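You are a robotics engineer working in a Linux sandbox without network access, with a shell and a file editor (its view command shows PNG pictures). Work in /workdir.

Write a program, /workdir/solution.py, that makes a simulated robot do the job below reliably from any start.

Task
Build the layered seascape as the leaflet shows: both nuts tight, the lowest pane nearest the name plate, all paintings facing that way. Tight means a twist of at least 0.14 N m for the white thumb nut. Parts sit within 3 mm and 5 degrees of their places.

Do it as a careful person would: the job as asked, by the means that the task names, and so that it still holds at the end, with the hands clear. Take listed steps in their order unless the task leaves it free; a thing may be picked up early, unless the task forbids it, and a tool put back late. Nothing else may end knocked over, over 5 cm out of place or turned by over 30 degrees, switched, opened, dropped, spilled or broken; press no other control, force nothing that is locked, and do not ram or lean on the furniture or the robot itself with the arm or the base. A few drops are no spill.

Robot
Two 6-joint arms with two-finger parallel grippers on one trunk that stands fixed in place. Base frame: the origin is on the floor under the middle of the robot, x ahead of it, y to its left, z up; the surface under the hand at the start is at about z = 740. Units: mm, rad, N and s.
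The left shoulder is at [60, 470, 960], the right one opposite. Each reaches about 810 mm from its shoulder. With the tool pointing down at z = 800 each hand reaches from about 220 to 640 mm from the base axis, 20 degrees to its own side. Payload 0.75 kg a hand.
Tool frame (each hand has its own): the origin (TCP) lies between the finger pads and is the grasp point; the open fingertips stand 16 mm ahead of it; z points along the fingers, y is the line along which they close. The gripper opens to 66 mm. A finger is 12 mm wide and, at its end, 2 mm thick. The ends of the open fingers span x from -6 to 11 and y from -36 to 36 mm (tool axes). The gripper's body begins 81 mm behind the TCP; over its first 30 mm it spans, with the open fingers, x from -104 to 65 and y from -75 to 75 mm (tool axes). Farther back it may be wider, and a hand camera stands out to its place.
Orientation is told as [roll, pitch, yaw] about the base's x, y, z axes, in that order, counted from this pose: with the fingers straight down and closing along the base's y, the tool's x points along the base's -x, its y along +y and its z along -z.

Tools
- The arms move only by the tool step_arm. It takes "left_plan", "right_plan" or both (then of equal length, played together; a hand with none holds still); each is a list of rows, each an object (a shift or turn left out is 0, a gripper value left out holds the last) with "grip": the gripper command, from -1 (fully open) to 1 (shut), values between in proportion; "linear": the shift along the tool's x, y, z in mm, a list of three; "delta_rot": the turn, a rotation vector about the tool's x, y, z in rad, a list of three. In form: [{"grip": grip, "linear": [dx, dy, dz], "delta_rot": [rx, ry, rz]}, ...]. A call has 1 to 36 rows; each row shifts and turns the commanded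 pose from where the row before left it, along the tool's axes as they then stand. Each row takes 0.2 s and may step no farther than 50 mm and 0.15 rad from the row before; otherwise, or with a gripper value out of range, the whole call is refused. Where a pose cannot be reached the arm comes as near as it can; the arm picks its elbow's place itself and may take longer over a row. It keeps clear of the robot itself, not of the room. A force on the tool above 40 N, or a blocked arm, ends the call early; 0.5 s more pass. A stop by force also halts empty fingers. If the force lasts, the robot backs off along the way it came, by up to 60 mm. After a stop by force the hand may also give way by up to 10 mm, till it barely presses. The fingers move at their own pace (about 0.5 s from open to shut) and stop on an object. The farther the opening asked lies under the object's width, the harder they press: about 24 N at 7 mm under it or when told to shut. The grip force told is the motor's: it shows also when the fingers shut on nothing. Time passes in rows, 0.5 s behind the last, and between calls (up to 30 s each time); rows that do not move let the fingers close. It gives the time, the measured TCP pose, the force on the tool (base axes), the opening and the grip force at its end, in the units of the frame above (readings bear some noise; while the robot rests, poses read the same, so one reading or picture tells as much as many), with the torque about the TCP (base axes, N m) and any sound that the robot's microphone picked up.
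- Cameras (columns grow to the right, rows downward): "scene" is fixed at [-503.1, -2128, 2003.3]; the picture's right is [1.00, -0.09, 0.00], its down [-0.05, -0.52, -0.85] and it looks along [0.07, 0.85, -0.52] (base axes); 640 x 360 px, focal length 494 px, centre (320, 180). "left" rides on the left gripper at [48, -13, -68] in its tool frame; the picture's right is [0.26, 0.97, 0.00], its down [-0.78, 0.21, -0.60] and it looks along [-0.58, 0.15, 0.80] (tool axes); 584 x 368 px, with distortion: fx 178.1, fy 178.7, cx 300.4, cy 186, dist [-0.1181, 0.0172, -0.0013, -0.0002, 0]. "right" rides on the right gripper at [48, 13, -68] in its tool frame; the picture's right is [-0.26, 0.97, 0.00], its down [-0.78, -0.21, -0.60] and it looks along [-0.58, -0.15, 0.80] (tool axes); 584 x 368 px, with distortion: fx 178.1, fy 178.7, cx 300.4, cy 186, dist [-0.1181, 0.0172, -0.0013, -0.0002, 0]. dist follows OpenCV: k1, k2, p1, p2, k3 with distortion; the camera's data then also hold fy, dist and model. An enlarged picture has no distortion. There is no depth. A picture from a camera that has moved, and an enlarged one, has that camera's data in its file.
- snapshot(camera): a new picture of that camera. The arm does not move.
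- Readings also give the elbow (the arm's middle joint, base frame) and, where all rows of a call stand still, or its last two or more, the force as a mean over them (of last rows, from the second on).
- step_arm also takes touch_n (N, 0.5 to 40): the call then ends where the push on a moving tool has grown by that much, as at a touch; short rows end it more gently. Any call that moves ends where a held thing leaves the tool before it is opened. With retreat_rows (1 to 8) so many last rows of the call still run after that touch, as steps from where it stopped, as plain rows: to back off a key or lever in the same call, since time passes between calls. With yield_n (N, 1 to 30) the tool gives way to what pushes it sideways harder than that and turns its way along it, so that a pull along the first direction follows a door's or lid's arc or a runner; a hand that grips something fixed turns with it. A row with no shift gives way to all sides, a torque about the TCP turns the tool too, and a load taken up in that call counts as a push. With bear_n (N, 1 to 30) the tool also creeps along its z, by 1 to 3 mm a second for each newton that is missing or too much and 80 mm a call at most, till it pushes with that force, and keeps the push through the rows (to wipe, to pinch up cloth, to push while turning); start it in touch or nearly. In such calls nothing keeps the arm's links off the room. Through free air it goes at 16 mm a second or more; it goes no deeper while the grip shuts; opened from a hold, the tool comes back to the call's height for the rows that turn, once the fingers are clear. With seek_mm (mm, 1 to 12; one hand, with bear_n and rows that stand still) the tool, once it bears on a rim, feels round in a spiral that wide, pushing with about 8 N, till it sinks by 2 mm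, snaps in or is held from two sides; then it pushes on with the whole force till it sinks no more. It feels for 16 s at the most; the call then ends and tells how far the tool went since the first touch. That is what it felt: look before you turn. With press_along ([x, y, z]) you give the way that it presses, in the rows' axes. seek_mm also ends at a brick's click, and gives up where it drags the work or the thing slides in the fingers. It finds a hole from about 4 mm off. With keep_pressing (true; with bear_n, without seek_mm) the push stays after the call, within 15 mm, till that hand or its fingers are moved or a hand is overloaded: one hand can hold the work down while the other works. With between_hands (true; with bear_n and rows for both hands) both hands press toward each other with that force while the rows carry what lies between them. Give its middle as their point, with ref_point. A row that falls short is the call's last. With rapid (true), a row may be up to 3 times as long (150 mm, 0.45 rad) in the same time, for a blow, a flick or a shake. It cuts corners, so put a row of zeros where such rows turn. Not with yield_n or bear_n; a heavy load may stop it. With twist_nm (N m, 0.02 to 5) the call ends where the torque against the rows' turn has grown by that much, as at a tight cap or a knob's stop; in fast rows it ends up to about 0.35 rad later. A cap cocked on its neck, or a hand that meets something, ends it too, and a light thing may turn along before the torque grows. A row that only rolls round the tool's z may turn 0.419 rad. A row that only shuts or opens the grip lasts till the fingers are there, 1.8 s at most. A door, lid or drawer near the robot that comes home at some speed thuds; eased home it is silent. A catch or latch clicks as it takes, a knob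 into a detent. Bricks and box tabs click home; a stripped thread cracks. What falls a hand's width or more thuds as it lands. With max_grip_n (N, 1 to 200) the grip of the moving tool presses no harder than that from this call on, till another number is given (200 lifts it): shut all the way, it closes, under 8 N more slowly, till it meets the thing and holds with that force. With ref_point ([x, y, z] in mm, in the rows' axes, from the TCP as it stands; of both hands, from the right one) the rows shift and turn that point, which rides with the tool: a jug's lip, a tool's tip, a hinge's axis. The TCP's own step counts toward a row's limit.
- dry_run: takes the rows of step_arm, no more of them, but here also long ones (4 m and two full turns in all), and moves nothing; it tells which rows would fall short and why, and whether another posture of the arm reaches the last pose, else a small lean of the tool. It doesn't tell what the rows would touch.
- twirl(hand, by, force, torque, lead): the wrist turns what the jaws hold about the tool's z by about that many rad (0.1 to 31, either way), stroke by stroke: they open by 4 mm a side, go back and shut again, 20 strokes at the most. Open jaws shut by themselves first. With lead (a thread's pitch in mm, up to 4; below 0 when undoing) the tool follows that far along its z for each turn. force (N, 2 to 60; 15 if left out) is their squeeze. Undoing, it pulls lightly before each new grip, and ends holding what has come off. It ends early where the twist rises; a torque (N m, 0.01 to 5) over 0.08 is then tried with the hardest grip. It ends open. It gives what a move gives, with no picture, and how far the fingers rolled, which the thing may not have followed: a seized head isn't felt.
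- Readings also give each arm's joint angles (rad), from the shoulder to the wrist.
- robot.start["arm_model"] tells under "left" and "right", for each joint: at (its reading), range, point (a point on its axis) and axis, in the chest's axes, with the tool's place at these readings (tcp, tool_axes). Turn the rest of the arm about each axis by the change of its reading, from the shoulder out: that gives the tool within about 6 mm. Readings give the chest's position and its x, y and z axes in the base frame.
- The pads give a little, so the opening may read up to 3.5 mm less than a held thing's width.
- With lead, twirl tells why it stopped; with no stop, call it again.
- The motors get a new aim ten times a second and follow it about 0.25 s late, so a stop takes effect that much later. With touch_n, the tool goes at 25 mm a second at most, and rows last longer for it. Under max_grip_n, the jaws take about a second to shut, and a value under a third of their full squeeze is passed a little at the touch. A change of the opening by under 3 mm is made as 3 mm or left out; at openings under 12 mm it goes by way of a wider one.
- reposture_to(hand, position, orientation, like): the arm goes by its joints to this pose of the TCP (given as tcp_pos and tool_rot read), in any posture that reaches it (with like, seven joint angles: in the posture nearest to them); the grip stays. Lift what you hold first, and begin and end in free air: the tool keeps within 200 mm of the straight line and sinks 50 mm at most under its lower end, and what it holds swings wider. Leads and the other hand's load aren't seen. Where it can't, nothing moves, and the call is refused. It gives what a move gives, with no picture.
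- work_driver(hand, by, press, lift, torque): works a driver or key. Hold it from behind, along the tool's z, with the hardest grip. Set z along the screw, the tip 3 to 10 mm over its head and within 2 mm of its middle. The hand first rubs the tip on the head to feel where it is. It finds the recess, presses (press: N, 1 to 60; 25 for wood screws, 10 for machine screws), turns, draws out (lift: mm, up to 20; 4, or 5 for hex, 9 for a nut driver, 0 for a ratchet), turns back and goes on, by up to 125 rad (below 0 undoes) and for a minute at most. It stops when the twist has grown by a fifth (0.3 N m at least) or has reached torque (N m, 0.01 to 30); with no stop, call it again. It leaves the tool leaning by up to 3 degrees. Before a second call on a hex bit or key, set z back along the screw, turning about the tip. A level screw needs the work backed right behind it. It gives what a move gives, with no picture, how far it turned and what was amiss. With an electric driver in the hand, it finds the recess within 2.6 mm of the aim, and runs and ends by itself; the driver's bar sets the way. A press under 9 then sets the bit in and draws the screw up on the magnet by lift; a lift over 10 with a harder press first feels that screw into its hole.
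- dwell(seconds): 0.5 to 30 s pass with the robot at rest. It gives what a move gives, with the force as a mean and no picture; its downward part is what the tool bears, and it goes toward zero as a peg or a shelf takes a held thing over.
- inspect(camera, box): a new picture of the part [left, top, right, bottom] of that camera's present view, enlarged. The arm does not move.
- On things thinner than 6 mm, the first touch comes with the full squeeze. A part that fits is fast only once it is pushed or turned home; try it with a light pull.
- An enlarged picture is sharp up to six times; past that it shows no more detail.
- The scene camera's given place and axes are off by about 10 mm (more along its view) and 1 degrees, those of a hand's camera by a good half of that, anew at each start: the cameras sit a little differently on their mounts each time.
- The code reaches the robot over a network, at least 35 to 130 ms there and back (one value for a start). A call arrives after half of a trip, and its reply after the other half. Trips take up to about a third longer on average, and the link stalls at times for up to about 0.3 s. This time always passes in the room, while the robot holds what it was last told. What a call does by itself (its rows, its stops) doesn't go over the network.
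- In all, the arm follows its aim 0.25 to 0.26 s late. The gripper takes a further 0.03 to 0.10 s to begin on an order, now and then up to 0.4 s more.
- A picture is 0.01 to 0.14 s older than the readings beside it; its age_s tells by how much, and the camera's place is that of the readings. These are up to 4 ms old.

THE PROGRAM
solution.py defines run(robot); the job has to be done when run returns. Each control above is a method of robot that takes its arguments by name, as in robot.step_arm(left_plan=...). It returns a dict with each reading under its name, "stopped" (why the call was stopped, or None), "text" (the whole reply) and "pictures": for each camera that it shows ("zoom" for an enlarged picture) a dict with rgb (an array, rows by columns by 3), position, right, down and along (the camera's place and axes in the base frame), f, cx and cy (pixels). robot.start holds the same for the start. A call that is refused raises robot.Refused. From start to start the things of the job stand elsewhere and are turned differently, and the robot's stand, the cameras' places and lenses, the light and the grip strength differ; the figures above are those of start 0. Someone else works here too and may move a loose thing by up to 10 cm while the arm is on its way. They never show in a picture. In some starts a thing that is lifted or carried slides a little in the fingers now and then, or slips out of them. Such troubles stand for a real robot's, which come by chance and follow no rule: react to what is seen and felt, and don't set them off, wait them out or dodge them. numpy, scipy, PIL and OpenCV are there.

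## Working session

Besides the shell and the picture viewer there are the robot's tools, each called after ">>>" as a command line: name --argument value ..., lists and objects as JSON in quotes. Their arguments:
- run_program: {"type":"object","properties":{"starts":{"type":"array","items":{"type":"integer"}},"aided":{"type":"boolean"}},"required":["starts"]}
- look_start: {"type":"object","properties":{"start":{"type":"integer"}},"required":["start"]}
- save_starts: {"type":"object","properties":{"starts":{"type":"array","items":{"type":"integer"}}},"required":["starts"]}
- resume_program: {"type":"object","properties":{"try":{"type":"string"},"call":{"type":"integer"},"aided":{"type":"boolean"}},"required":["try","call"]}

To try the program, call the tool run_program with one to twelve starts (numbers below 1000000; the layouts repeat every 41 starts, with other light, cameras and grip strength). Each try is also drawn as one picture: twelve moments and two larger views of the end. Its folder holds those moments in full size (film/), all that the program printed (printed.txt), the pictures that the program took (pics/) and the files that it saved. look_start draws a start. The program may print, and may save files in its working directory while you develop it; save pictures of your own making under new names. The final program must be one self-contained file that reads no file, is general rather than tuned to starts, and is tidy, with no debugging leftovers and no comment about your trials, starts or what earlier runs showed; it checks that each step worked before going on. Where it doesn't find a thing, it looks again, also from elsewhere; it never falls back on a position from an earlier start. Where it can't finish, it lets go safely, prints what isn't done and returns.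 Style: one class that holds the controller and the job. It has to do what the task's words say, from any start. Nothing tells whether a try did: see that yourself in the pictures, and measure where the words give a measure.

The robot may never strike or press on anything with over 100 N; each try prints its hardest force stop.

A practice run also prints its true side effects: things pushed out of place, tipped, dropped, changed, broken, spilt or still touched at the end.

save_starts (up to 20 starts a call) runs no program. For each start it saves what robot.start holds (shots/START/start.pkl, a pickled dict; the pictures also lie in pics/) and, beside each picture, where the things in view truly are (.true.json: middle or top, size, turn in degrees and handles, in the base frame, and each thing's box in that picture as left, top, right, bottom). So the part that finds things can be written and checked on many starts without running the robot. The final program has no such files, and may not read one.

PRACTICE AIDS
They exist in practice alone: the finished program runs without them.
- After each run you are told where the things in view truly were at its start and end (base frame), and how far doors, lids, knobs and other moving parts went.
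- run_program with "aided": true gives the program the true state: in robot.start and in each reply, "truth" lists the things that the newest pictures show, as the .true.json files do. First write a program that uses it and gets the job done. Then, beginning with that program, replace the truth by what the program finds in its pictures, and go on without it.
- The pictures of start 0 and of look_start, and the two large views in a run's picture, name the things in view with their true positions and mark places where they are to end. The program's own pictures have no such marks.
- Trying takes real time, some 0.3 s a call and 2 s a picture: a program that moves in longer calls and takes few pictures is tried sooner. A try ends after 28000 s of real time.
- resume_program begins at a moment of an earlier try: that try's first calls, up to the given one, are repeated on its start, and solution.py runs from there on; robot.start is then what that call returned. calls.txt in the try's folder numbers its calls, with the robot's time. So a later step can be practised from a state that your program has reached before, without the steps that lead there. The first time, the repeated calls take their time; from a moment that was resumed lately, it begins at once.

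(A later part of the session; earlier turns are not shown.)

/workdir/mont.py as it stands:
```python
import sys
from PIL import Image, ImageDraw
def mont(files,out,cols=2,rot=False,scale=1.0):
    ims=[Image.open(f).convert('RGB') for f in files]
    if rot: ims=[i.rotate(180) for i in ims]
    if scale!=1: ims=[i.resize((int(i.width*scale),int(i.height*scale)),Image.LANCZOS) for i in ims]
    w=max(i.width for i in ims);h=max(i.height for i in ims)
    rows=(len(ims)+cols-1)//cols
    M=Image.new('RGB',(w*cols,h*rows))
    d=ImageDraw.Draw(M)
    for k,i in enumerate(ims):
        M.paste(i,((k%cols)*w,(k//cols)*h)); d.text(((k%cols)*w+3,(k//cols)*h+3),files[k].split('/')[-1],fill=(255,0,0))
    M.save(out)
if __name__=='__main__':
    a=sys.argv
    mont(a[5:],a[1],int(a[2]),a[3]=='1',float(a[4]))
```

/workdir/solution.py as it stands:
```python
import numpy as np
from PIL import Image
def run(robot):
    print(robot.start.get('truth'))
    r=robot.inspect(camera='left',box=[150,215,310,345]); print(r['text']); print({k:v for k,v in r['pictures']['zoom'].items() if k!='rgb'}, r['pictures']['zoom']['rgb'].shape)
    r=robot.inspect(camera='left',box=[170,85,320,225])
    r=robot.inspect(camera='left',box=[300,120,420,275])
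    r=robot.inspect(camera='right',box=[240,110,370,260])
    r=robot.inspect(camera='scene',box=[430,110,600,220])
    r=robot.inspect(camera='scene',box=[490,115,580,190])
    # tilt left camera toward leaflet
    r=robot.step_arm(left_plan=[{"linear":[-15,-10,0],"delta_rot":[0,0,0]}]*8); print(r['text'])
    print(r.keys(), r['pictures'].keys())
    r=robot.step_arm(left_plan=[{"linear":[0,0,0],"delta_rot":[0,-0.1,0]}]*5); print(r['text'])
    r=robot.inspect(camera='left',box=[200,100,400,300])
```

View /workdir/pics/m.png

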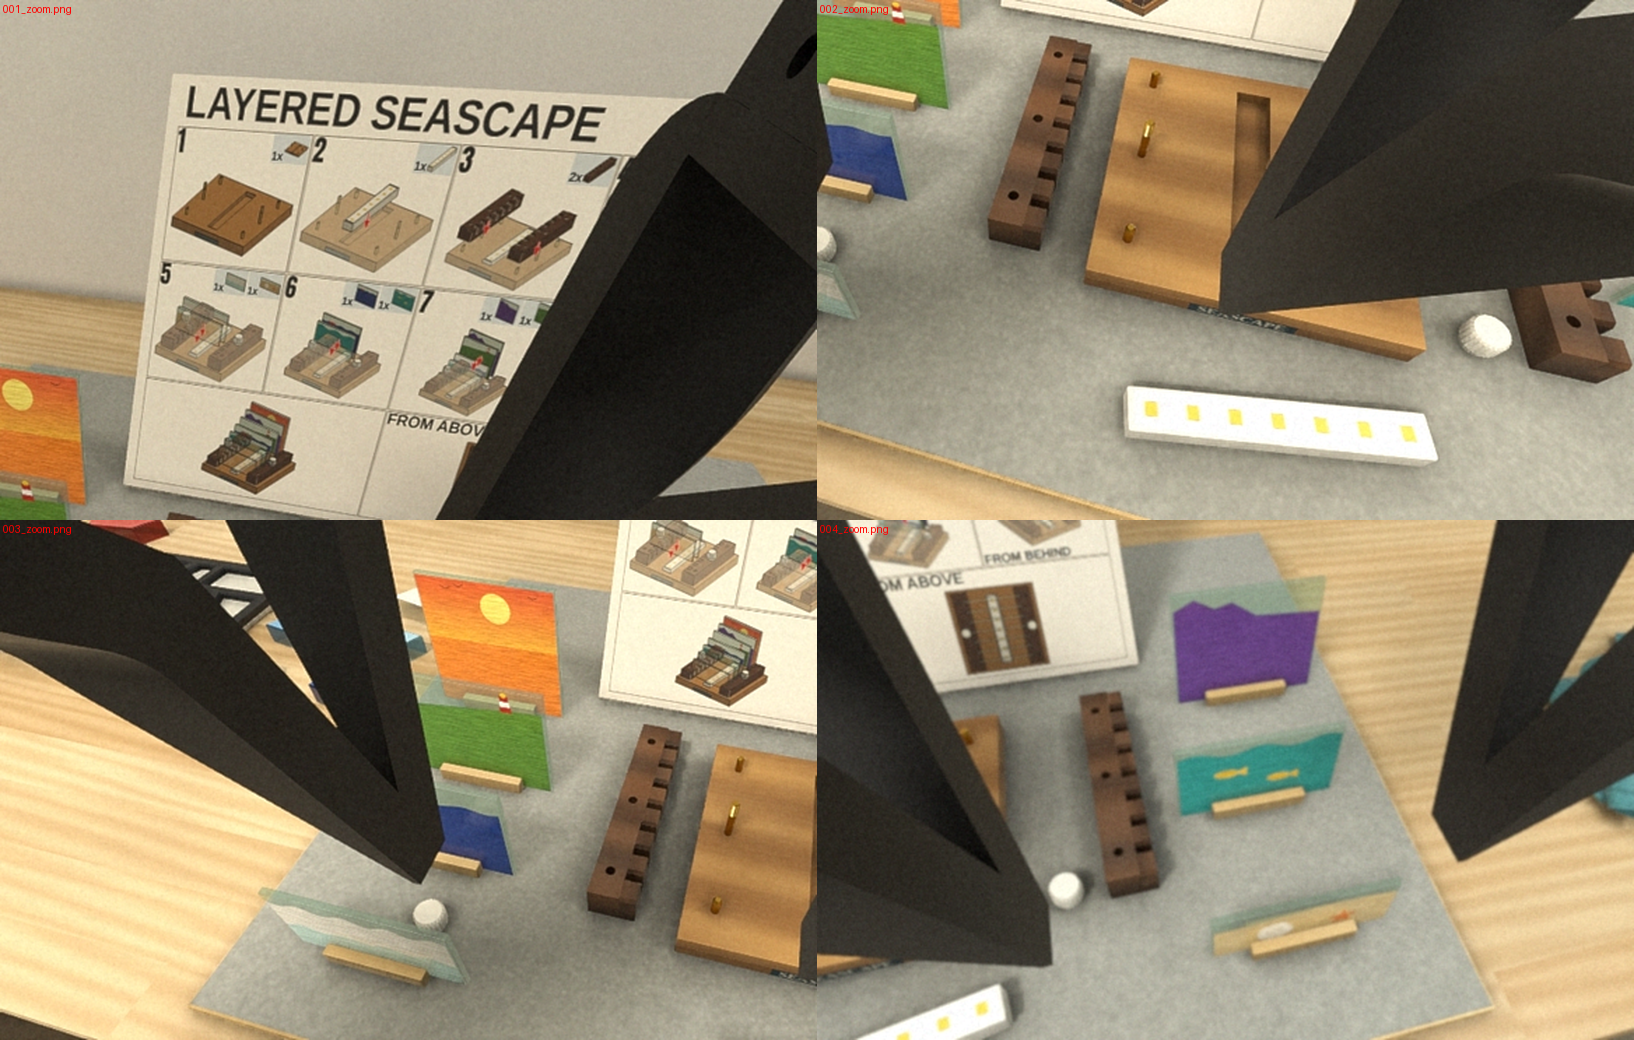

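View /workdir/pics/m2.png

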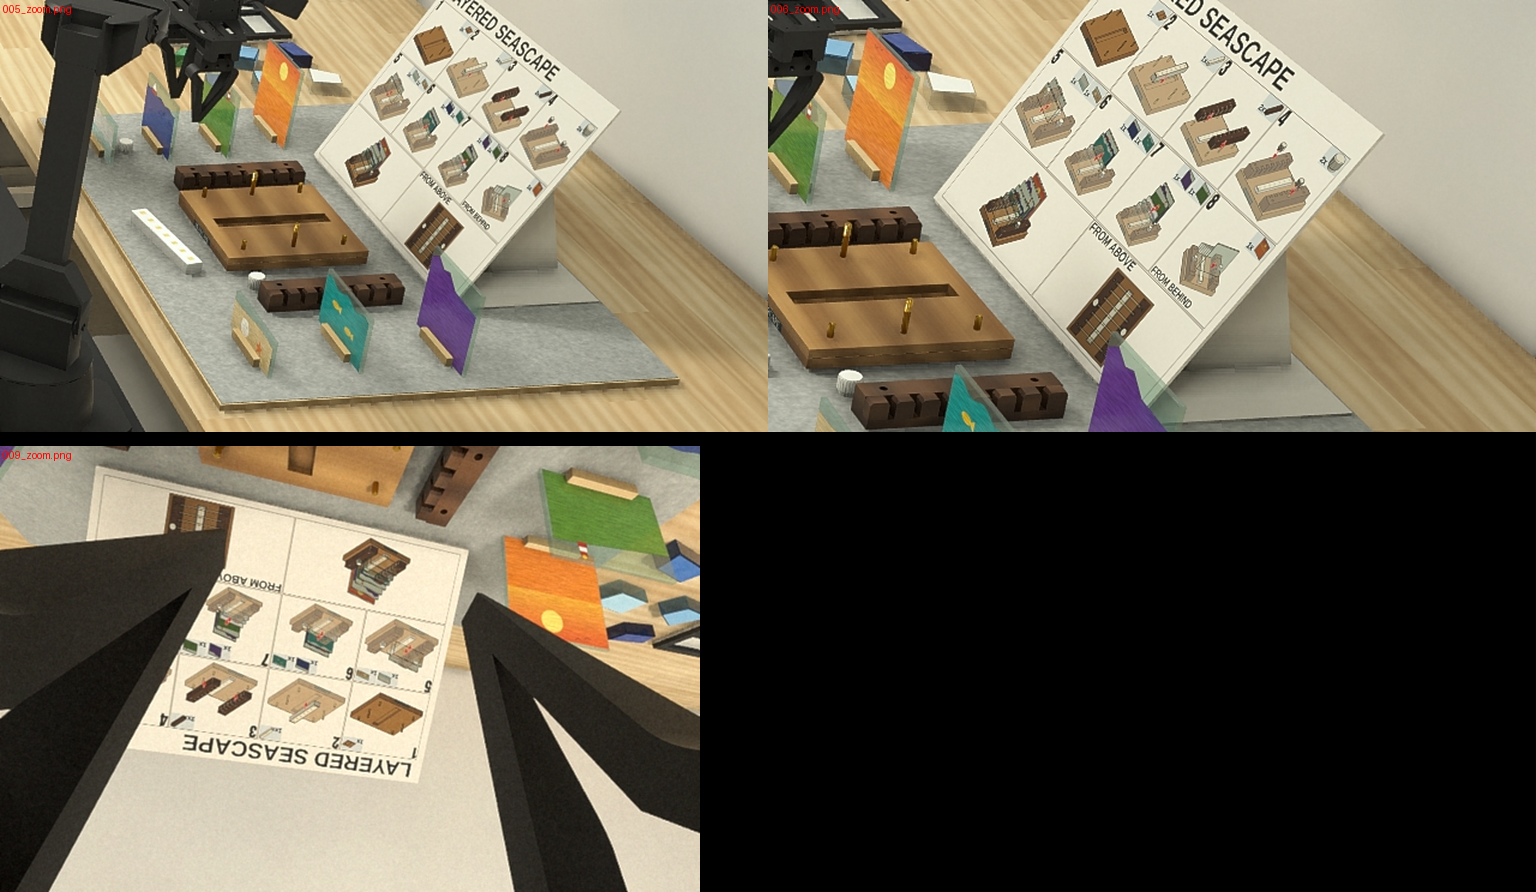

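```bash
cd /workdir; mkdir -p dev; cat > dev/lib0.py <<'E'
import numpy as np, pickle, time
from scipy.spatial.transform import Rotation as Rot
R0=np.diag([-1.,1,-1])
def rv(v): return Rot.from_rotvec(np.asarray(v,float)).as_matrix()
def lg(R): return Rot.from_matrix(R).as_rotvec()
def rpy(a): return Rot.from_euler('xyz',a).as_matrix()@R0
def torpy(R): return Rot.from_matrix(R@R0).as_euler('xyz')
def tool(yaw,lean=(0,0)):
    """yaw deg; lean: horizontal vector (deg) toward which the fingers point"""
    lx,ly=np.radians(lean)
    return rv([ly,-lx,0])@rv([0,0,np.radians(yaw)])@R0
class X:
    def __init__(s,robot):
        s.r=robot; s.last=robot.start; s.log=[]; s.n=0
    def pose(s,h): return np.array(s.last[h+'_tcp_pos']),rpy(s.last[h+'_tool_rot'])
    def call(s,name,**k):
        r=getattr(s.r,name)(**k); s.n+=1
        if 'left_tcp_pos' in r: s.last=r
        return r
    def rows(s,h,p,R,step=30,rot=0.12,grip=None):
        p0,Ra=s.pose(h); w=lg(Ra.T@R); d=np.asarray(p,float)-p0
        n=max(1,int(np.ceil(max(np.linalg.norm(d)/step,np.linalg.norm(w)/rot))))
        out=[]
        for i in range(n):
            Ri=Ra@rv(w*i/n)
            row={'linear':(Ri.T@d/n).tolist(),'delta_rot':(w/n).tolist()}
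            if grip is not None: row['grip']=grip
            out.append(row)
        return out
    def go(s,h,p,R,it=2,say=True,**k):
        for _ in range(it):
            rows=s.rows(h,p,R,**k)
            for i in range(0,len(rows),36): r=s.call('step_arm',**{h+'_plan':rows[i:i+36]})
            q,Q=s.pose(h)
            if say: print('go',h,np.round(q-p,1),np.round(np.degrees(lg(Q@R.T)),2),r['stopped'],[l for l in r['text'].split('\n') if 'reach' in l],r[h+'_wrist_force'])
        return r
    def zoom(s,c,box,tag=''):
        r=s.call('inspect',camera=c,box=[int(b) for b in box]); p=r['pictures']['zoom']
        s.log.append(dict(n=s.n,tag=tag,cam=c,box=box,pic=p,last={k:v for k,v in s.last.items() if k!='pictures'},truth=r.get('truth')))
        return p
    def snap(s,c,tag=''):
        r=s.call('snapshot',camera=c); p=r['pictures'][c]
        s.log.append(dict(n=s.n,tag=tag,cam=c,box=None,pic=p,last={k:v for k,v in s.last.items() if k!='pictures'},truth=r.get('truth')))
        return p
    def px(s,h,P):
        p,R=s.pose(h); sg=1 if h=='right' else -1
        c0=s.r.start['pictures'][h]; 
        if not hasattr(s,'mount'): s.mount={}
        if h not in s.mount:
            pa,Ra=np.array(s.r.start[h+'_tcp_pos']),rpy(s.r.start[h+'_tool_rot'])
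            s.mount[h]=(Ra.T@(c0['position']-pa),Ra.T@np.array([c0['right'],c0['down'],c0['along']]).T)
        t,M=s.mount[h]
        v=(R@M).T@(np.asarray(P,float)-p-R@t); x=v[:2]/v[2]; r2=x@x
        x=x*(1+c0['dist'][0]*r2+c0['dist'][1]*r2*r2)
        return np.array([c0['cx'],c0['cy']])+c0['f']*x
    def zat(s,h,P,w,tag=''):
        u=s.px(h,P); return s.zoom(h,[u[0]-w/2,u[1]-w*0.315,u[0]+w/2,u[1]+w*0.315],tag)
    def save(s): pickle.dump(s.log,open('log.pkl','wb'))
E
cat > dev/e1.py <<'E'
def run(robot):
    x=X(robot)
    try:
        # leaflet
        x.go('left',[480,120,1010],tool(0,(15,-15)))
        x.snap('left')
        x.go('left',[570,60,990],tool(-10,(45,-20)))
        x.snap('left')
        x.go('left',[520,110,960],tool(0,(55,-10)))
        x.snap('left')
        x.go('left',[330,200,1020],tool(0))
        x.go('right',[570,-20,900],tool(10,(30,25)))
        x.snap('right')
        for P in ([777,130,930],[777,30,930],[777,-70,930],[750,130,840],[750,-70,840],[760,-80,880]):
            x.zat('right',P,100)
    finally: x.save()
E
cat dev/lib0.py dev/e1.py > solution.py
```

```text
(no output)
```

>>> run_program --starts '[0]' --aided true

```text
start 0: the program ran to its end; ended at 15 s after 20 calls; force stops 0; side effects: none; picture: runs/005_start0/film.png
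truly, at the start (base frame, mm): seascape base middle [535.0, 30.0, 778.0], turned -90.0 degrees; light bar middle [388.0, 13.0, 758.0], turned 10.0 degrees; notched rail middle [545.0, 169.0, 763.0], turned 90.0 degrees; notched rail middle [544.0, -144.0, 763.0], turned 91.0 degrees; sand pane middle [405.0, -245.0, 775.0], turned -90.0 degrees; surf pane middle [390.0, 305.0, 781.0], turned -90.0 degrees; wave pane middle [515.0, -245.0, 787.0], turned -90.0 degrees; boat pane middle [475.0, 305.0, 793.0], turned -90.0 degrees; lighthouse pane middle [560.0, 305.0, 799.0], turned -90.0 degrees; hill pane middle [630.0, -265.0, 805.0], turned -90.0 degrees; sunset pane middle [652.0, 325.0, 811.0], turned -90.0 degrees; white thumb nut middle [466.0, -101.0, 759.0], turned 167.0 degrees; white thumb nut middle [422.0, 285.0, 759.0], turned -178.0 degrees; seascape board middle [605.0, 30.0, 751.0], turned -90.0 degrees
truly, at the end (base frame, mm): seascape base middle [535.0, 30.0, 778.0], turned -90.0 degrees; light bar middle [388.0, 13.0, 758.0], turned 10.0 degrees; notched rail middle [545.0, 169.0, 763.0], turned 90.0 degrees; notched rail middle [544.0, -144.0, 763.0], turned 91.0 degrees; sand pane middle [405.0, -245.0, 775.0], turned -90.0 degrees; surf pane middle [390.0, 305.0, 781.0], turned -90.0 degrees; wave pane middle [515.0, -245.0, 787.0], turned -90.0 degrees; lighthouse pane middle [560.0, 305.0, 799.0], turned -90.0 degrees; hill pane middle [630.0, -265.0, 805.0], turned -90.0 degrees; sunset pane middle [652.0, 325.0, 811.0], turned -90.0 degrees; seascape board middle [605.0, 30.0, 751.0], turned -90.0 degrees; seascape leaflet middle [777.0, 30.0, 883.0], turned -90.0 degrees
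go left [-2.7  2.2  2.2] [0.04 0.33 0.18] None [] [-14.1, 10.8, -4.3]
go left [ 1.  -0.8 -0.6] [ 0.04  0.1  -0.22] None [] [-14.9, 12.0, -4.9]
go left [ 0.8  1.9 -0.1] [-0.02  0.34  0.55] None [] [-13.6, 13.9, -1.1]
go left [ 1.6 -0.4  1.3] [-0.13 -0.29 -0.11] None [] [-11.1, 11.5, -0.7]
go left [  2.6  -4.  -17.3] [ 0.62  0.84 -0.54] None [] [13.2, -11.4, -5.3]
go left [0.  0.4 0.9] [ 0.07 -0.44  0.03] None [] [12.2, -10.9, -4.0]
go left [-4.4  0.  -0.8] [ 0.11 -0.29 -0.11] None [] [1.0, -2.0, -6.6]
go left [-1.9  1.6  4.4] [-0.4  -0.    0.17] None [] [-4.7, 3.0, -7.0]
go right [-2.3 -0.2  1.2] [-0.34  0.63 -0.09] None [] [-17.4, -13.9, -0.5]
go right [1.  1.6 3.3] [ 0.53 -0.35 -0.08] None [] [-2.0, -1.0, 3.4]
```

```bash
cd /workdir; ls runs/005_start0 runs/005_start0/pics; python3 mont.py pics/m.png 2 1 1.0 runs/005_start0/pics/0{03,06,09,14}_*.png;python3 mont.py pics/m2.png 3 1 1.0 runs/005_start0/pics/*_zoom.png
```

```text
runs/005_start0:
calls.txt
film
film.png
log.pkl
pics
printed.txt
solution.py

runs/005_start0/pics:
000_left.json
000_left.png
000_right.json
000_right.png
000_scene.json
000_scene.png
003_left.json
003_left.png
006_left.json
006_left.png
010_left.json
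010_left.png
016_right.json
016_right.png
017_zoom.json
017_zoom.png
018_zoom.json
018_zoom.png
019_zoom.json
019_zoom.png
020_zoom.json
020_zoom.png
021_zoom.json
021_zoom.png
022_zoom.json
022_zoom.pngTraceback (most recent call last):
  File "/workdir/mont.py", line 16, in <module>
    mont(a[5:],a[1],int(a[2]),a[3]=='1',float(a[4]))
    ~~~~^^^^^^^^^^^^^^^^^^^^^^^^^^^^^^^^^^^^^^^^^^^^
  File "/workdir/mont.py", line 4, in mont
    ims=[Image.open(f).convert('RGB') for f in files]
         ~~~~~~~~~~^^^
    fp = builtins.open(filename, "rb")
FileNotFoundError: [Errno 2] No such file or directory: 'runs/005_start0/pics/009_*.png'
```

View /workdir/pics/m2.png

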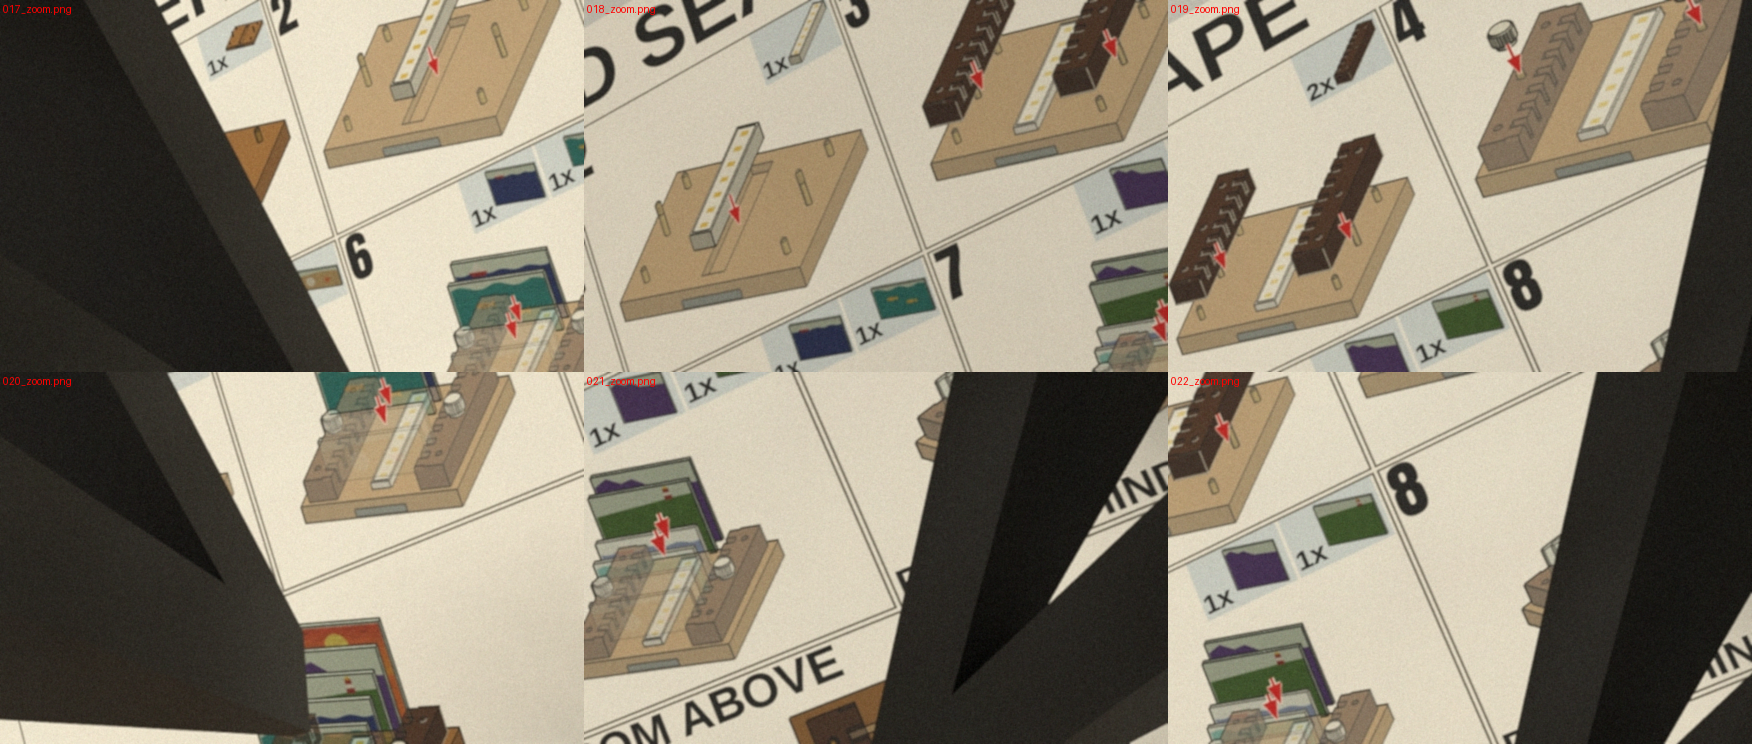

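```bash
cd /workdir; cat > dev/e2.py <<'E'
def run(robot):
    x=X(robot)
    try:
        x.go('left',[480,120,900],tool(0,(10,-10)))
        x.snap('left')
        x.zat('left',[535,30,770],220)
        x.zat('left',[545,169,770],160)
        x.go('left',[560,160,850],tool(0,(20,-10)))
        x.snap('left')
        x.zat('left',[545,169,770],200)
        x.zat('left',[490,169,770],100)
        x.zat('left',[535,100,790],100)
        x.zat('left',[480,100,775],100)
        x.go('left',[520,130,870],tool(-90,(10,-10)))
        x.snap('left')
        x.zat('left',[545,169,770],300)
        x.zat('left',[545,169,770],100)
        x.zat('left',[535,30,770],200)
        x.zoom('scene',[430,90,540,170])
        x.go('left',[440,250,900],tool(-90,(0,0)))
        x.zat('left',[422,285,760],100)
        x.zat('left',[390,305,760],200)
        x.go('left',[380,250,1000],tool(0))
        x.go('right',[440,-20,850],tool(0,(10,20)))
        x.snap('right')
        x.zat('right',[535,30,770],200)
        x.zat('right',[443,30,760],120)
        x.zat('right',[466,-101,760],100)
        x.zat('right',[388,13,760],300)
        x.zoom('scene',[430,110,540,190])
    finally: x.save()
E
cat dev/lib0.py dev/e2.py > solution.py
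```

```text
(no output)
```

>>> run_program --starts '[0]' --aided true

```text
start 0: the program crashed; ended at 5 s after 10 calls; force stops 0; side effects: none; picture: runs/006_start0/film.png
truly, at the start (base frame, mm): seascape base middle [535.0, 30.0, 778.0], turned -90.0 degrees; light bar middle [388.0, 13.0, 758.0], turned 10.0 degrees; notched rail middle [545.0, 169.0, 763.0], turned 90.0 degrees; notched rail middle [544.0, -144.0, 763.0], turned 91.0 degrees; sand pane middle [405.0, -245.0, 775.0], turned -90.0 degrees; surf pane middle [390.0, 305.0, 781.0], turned -90.0 degrees; wave pane middle [515.0, -245.0, 787.0], turned -90.0 degrees; boat pane middle [475.0, 305.0, 793.0], turned -90.0 degrees; lighthouse pane middle [560.0, 305.0, 799.0], turned -90.0 degrees; hill pane middle [630.0, -265.0, 805.0], turned -90.0 degrees; sunset pane middle [652.0, 325.0, 811.0], turned -90.0 degrees; white thumb nut middle [466.0, -101.0, 759.0], turned 167.0 degrees; white thumb nut middle [422.0, 285.0, 759.0], turned -178.0 degrees; seascape board middle [605.0, 30.0, 751.0], turned -90.0 degrees
truly, at the end (base frame, mm): seascape base middle [535.0, 30.0, 778.0], turned -90.0 degrees; light bar middle [388.0, 13.0, 758.0], turned 10.0 degrees; notched rail middle [545.0, 169.0, 763.0], turned 90.0 degrees; notched rail middle [544.0, -144.0, 763.0], turned 91.0 degrees; sand pane middle [405.0, -245.0, 775.0], turned -90.0 degrees; surf pane middle [390.0, 305.0, 781.0], turned -90.0 degrees; wave pane middle [515.0, -245.0, 787.0], turned -90.0 degrees; boat pane middle [475.0, 305.0, 793.0], turned -90.0 degrees; lighthouse pane middle [560.0, 305.0, 799.0], turned -90.0 degrees; hill pane middle [630.0, -265.0, 805.0], turned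 -90.0 degrees; sunset pane middle [652.0, 325.0, 811.0], turned -90.0 degrees; white thumb nut middle [466.0, -101.0, 759.0], turned 167.0 degrees; white thumb nut middle [422.0, 285.0, 759.0], turned -178.0 degrees; seascape board middle [605.0, 30.0, 751.0], turned -90.0 degrees; seascape leaflet middle [777.0, 30.0, 883.0], turned -90.0 degrees; blue glass block middle [625.0, 478.0, 751.0], turned 75.0 degrees
go left [-1.3  1.1  3.4] [0.01 0.32 0.1 ] None [] [-12.1, 9.3, 0.7]
go left [ 0.  -0.3  0.5] [-0.1   0.15  0.08] None [] [-12.1, 9.6, 0.2]
go left [-1.8 -2.7  0.7] [-0.07  0.3  -0.08] None [] [-15.0, 9.5, 2.4]
go left [ 3.8 -2.4  2.1] [-0.51 -0.92 -0.14] None [] [5.1, -3.6, 4.1]
Traceback (most recent call last):
  File "solution.py", line 69, in run
    x.zat('left',[490,169,770],100)
    ~~~~~^^^^^^^^^^^^^^^^^^^^^^^^^^
  File "solution.py", line 57, in zat
    u=s.px(h,P); return s.zoom(h,[u[0]-w/2,u[1]-w*0.315,u[0]+w/2,u[1]+w*0.315],tag)
                        ~~~~~~^^^^^^^^^^^^^^^^^^^^^^^^^^^^^^^^^^^^^^^^^^^^^^^^^^^^^
  File "solution.py", line 38, in zoom
    r=s.call('inspect',camera=c,box=[int(b) for b in box]); p=r['pictures']['zoom']
  File "solution.py", line 17, in call
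    r=getattr(s.r,name)(**k); s.n+=1
Refused: -56 is not a number from 0 to 368
```

```bash
cd /workdir; python3 - <<'E'
s=open('dev/lib0.py').read()
s=s.replace("u=s.px(h,P); return","u=np.clip(s.px(h,P),[w/2,w*.315],[584-w/2,368-w*.315]); return")
open('dev/lib0.py','w').write(s)
E
cat dev/lib0.py dev/e2.py > solution.py
```

```text
(no output)
```

>>> run_program --starts '[0]' --aided true

```text
start 0: the program ran to its end; ended at 21 s after 33 calls; force stops 0; side effects: none; picture: runs/007_start0/film.png
truly, at the start (base frame, mm): seascape base middle [535.0, 30.0, 778.0], turned -90.0 degrees; light bar middle [388.0, 13.0, 758.0], turned 10.0 degrees; notched rail middle [545.0, 169.0, 763.0], turned 90.0 degrees; notched rail middle [544.0, -144.0, 763.0], turned 91.0 degrees; sand pane middle [405.0, -245.0, 775.0], turned -90.0 degrees; surf pane middle [390.0, 305.0, 781.0], turned -90.0 degrees; wave pane middle [515.0, -245.0, 787.0], turned -90.0 degrees; boat pane middle [475.0, 305.0, 793.0], turned -90.0 degrees; lighthouse pane middle [560.0, 305.0, 799.0], turned -90.0 degrees; hill pane middle [630.0, -265.0, 805.0], turned -90.0 degrees; sunset pane middle [652.0, 325.0, 811.0], turned -90.0 degrees; white thumb nut middle [466.0, -101.0, 759.0], turned 167.0 degrees; white thumb nut middle [422.0, 285.0, 759.0], turned -178.0 degrees; seascape board middle [605.0, 30.0, 751.0], turned -90.0 degrees
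truly, at the end (base frame, mm): seascape base middle [535.0, 30.0, 778.0], turned -90.0 degrees; light bar middle [388.0, 13.0, 758.0], turned 10.0 degrees; notched rail middle [545.0, 169.0, 763.0], turned 90.0 degrees; notched rail middle [544.0, -144.0, 763.0], turned 91.0 degrees; sand pane middle [405.0, -245.0, 775.0], turned -90.0 degrees; surf pane middle [390.0, 305.0, 781.0], turned -90.0 degrees; wave pane middle [515.0, -245.0, 787.0], turned -90.0 degrees; boat pane middle [475.0, 305.0, 793.0], turned -90.0 degrees; lighthouse pane middle [560.0, 305.0, 799.0], turned -90.0 degrees; hill pane middle [630.0, -265.0, 805.0], turned -90.0 degrees; sunset pane middle [652.0, 325.0, 811.0], turned -90.0 degrees; white thumb nut middle [466.0, -101.0, 759.0], turned 167.0 degrees; white thumb nut middle [422.0, 285.0, 759.0], turned -178.0 degrees; seascape board middle [605.0, 30.0, 751.0], turned -90.0 degrees; seascape leaflet middle [777.0, 30.0, 883.0], turned -90.0 degrees; blue glass block middle [625.0, 478.0, 751.0], turned 75.0 degrees
go left [-2.4  1.5  3.9] [ 0.01  0.32 -0.19] None [] [-13.7, 10.6, -0.2]
go left [ 1.2 -1.4 -0.2] [-0.37 -0.26  0.14] None [] [-14.3, 11.4, -1.3]
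go left [-1.8 -1.3  1.2] [-0.07  0.41  0.32] None [] [-13.5, 8.6, 2.6]
go left [ 1.3 -0.7  0.2] [ 0.01 -0.33 -0.34] None [] [-6.7, 3.8, 2.7]
go left [ 1.7  3.2 -2.3] [ 0.15 -0.1   0.6 ] None [] [-15.6, 12.8, -1.6]
go left [ 0.6 -0.4  0.4] [ 0.15 -0.27 -0.34] None [] [-14.6, 11.9, -0.3]
go left [  0.7  -4.4 -11.2] [ 0.12  1.03 -0.18] None [] [13.9, -8.7, -2.8]
go left [-1.5  0.3 -0.9] [ 0.    0.46 -0.18] None [] [13.3, -9.0, -2.0]
go left [-1.2  4.5 -3.1] [ 0.69 -0.   -0.11] None [] [0.0, -0.3, -8.4]
go left [-0.6 -0.1  2.8] [-0.   -0.29 -0.11] None [] [-0.8, 2.2, -7.6]
go right [-2.4 -1.5  3.2] [-0.59  0.3   0.04] None [] [-13.3, -12.9, 1.3]
go right [0.5 1.  0.8] [ 0.08 -0.18  0.04] None [] [-10.7, -10.2, 2.1]
```

```bash
cd /workdir; ls runs/007_start0/pics/*.png | tr '\n' ' '; Z=$(ls runs/007_start0/pics/*_zoom.png); python3 mont.py pics/m.png 3 0 1.0 $(echo "$Z"|head -9);python3 mont.py pics/m2.png 3 0 1.0 $(echo "$Z"|tail -n +10)
```

```text
runs/007_start0/pics/000_left.png runs/007_start0/pics/000_right.png runs/007_start0/pics/000_scene.png runs/007_start0/pics/003_left.png runs/007_start0/pics/004_zoom.png runs/007_start0/pics/005_zoom.png runs/007_start0/pics/009_left.png runs/007_start0/pics/010_zoom.png runs/007_start0/pics/011_zoom.png runs/007_start0/pics/012_zoom.png runs/007_start0/pics/013_zoom.png runs/007_start0/pics/016_left.png runs/007_start0/pics/017_zoom.png runs/007_start0/pics/018_zoom.png runs/007_start0/pics/019_zoom.png runs/007_start0/pics/020_zoom.png runs/007_start0/pics/024_zoom.png runs/007_start0/pics/025_zoom.png runs/007_start0/pics/031_right.png runs/007_start0/pics/032_zoom.png runs/007_start0/pics/033_zoom.png runs/007_start0/pics/034_zoom.png runs/007_start0/pics/035_zoom.png runs/007_start0/pics/036_zoom.png 
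```

View /workdir/pics/m.png

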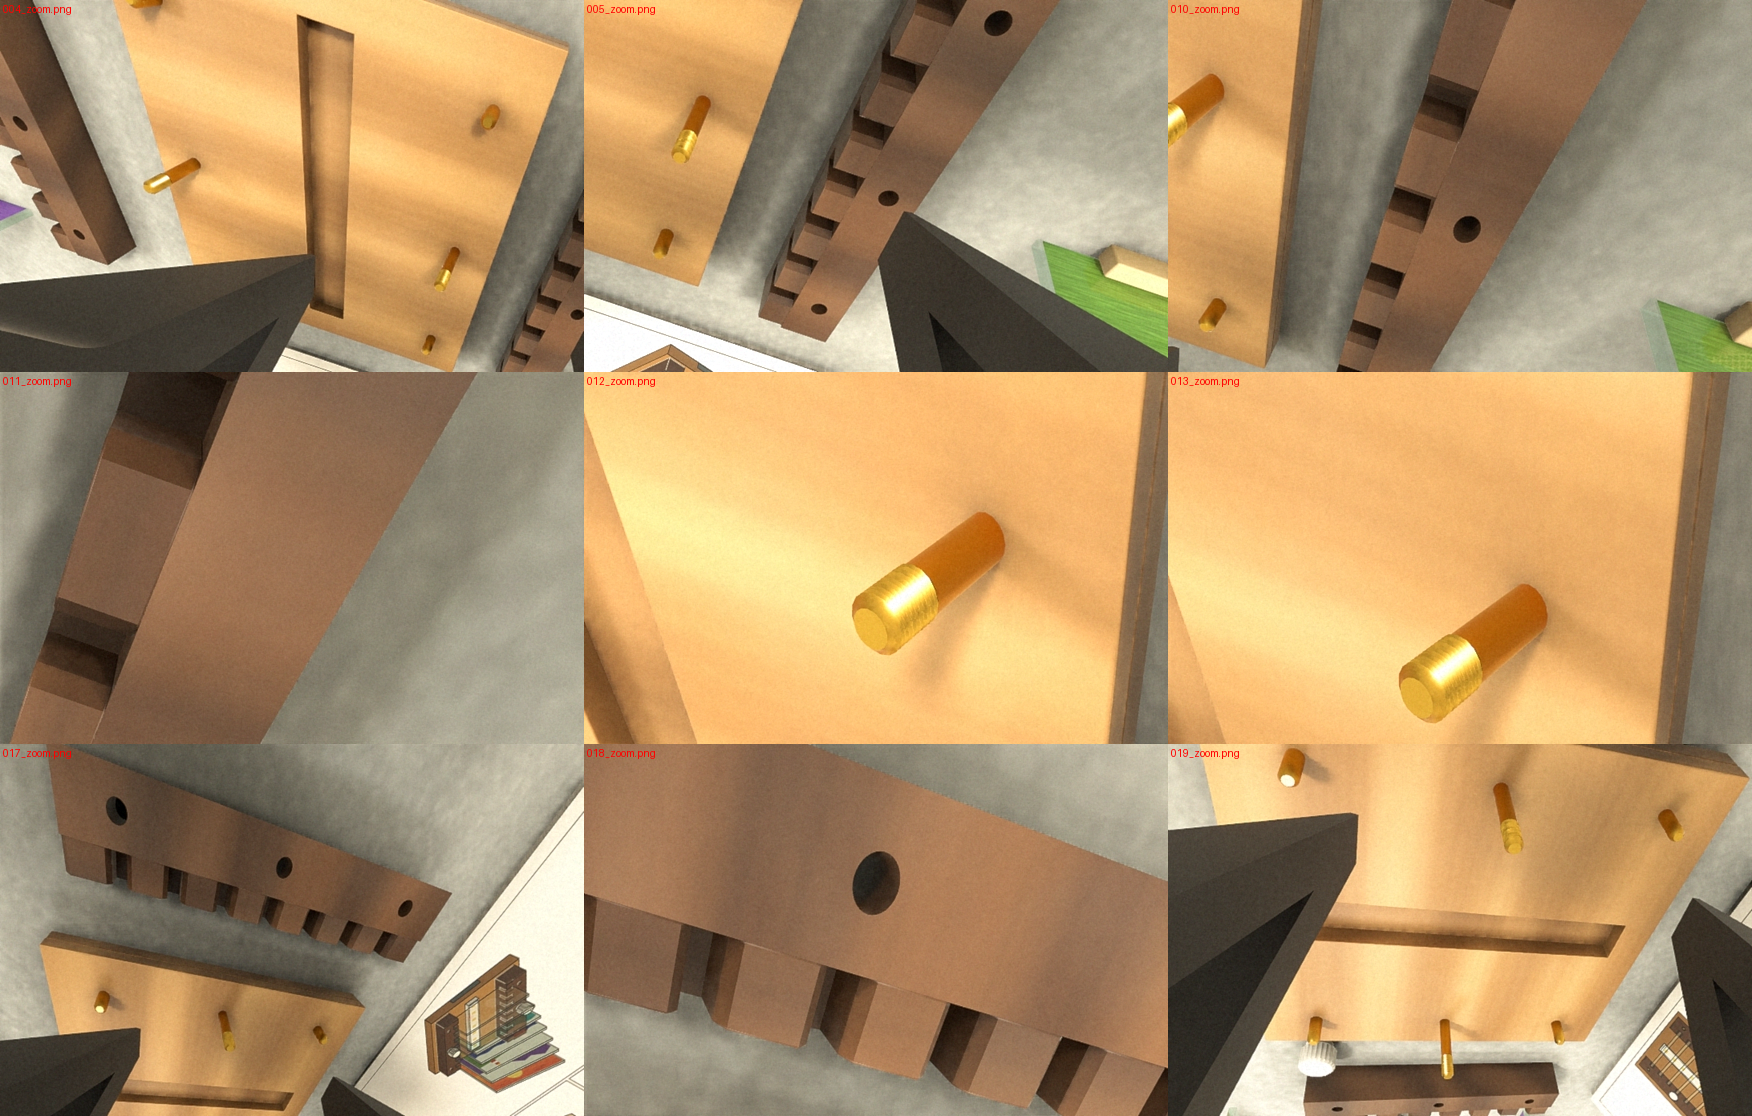

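View /workdir/pics/m2.png

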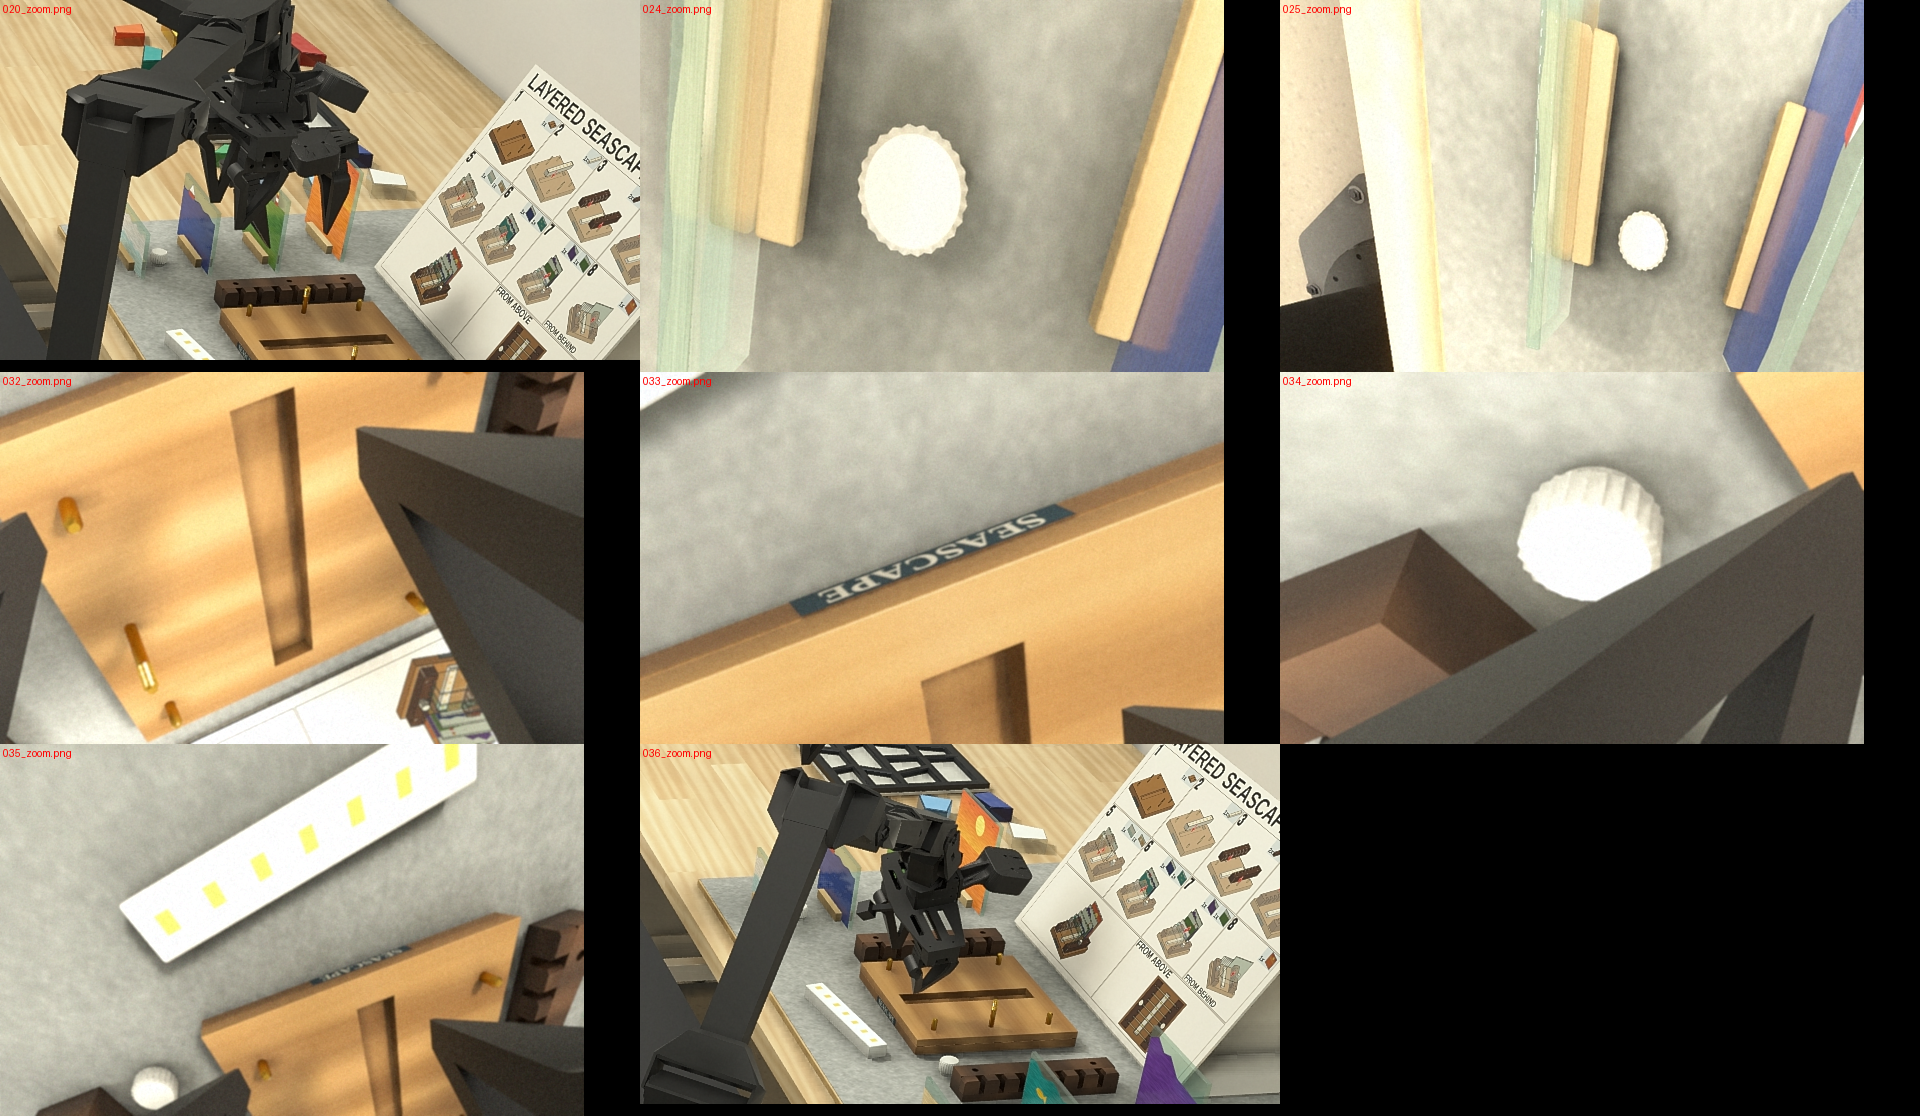

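```bash
cd /workdir; python3 - <<'E'
import json,pickle,numpy as np,cv2
from collections import Counter
names=Counter()
for s in range(40):
    T={}
    for c in ('scene','left','right'):
        for t in json.load(open(f'shots/{s}/pics/000_{c}.true.json'))['things']:
            T[(t['name'],tuple(t['centre']))]=t
    for k,t in T.items():
        names[k[0]]+=1
        if t['tilt']>2 or (t['foot_top_z'][0]!=750 and 'board' not in k[0]): print(s,t)
    d=pickle.load(open(f'shots/{s}/start.pkl','rb'))
    if s<8: print(s,d['left_tcp_pos'],d['right_tcp_pos'],d['pictures']['scene']['position'],d['pictures']['left']['f'],d['pictures']['left']['cx'],d['pictures']['left']['dist'],d['arm_model']['left']['point'][1],d['chest position'])
print(names)
ims=[]
for s in [2,3,5,8,9,12,14,17,18,20,23,24,29,31,35,37,38,39,6,28]:
    d=pickle.load(open(f'shots/{s}/start.pkl','rb'))
    im=d['pictures']['left']['rgb'][40:300,60:520][::-1,::-1].copy(); cv2.putText(im,str(s),(5,20),0,.7,(255,0,0),2); ims.append(im)
M=np.vstack([np.hstack(ims[i:i+4]) for i in range(0,20,4)])
cv2.imwrite('pics/m.png',M[...,::-1])
E
```

```text
0 [326.4, 138.0, 1025.1] [311.0, -170.0, 1052.8] [ -503.1 -2128.   2003.3] 178.1 300.4 [-0.1181  0.0172 -0.0013 -0.0002  0.    ] [60.0, 470.0, 0.0] [-0.0, 0.1, 960.0]
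1 [270.8, 103.6, 1065.4] [365.4, -256.2, 1008.9] [-1005.7   550.4  2036.8] 178.1 300.4 [-0.1181  0.0172 -0.0013 -0.0002  0.    ] [60.0, 470.0, 0.0] [-0.1, 0.1, 960.1]
2 [323.0, 144.5, 1039.2] [324.8, -140.8, 1031.1] [ -914.8 -1931.4  2124.3] 178.1 300.4 [-0.1181  0.0172 -0.0013 -0.0002  0.    ] [60.0, 470.0, 0.0] [-0.0, -0.2, 959.9]Traceback (most recent call last):
  File "<stdin>", line 11, in <module>
KeyError: 'tilt'
```

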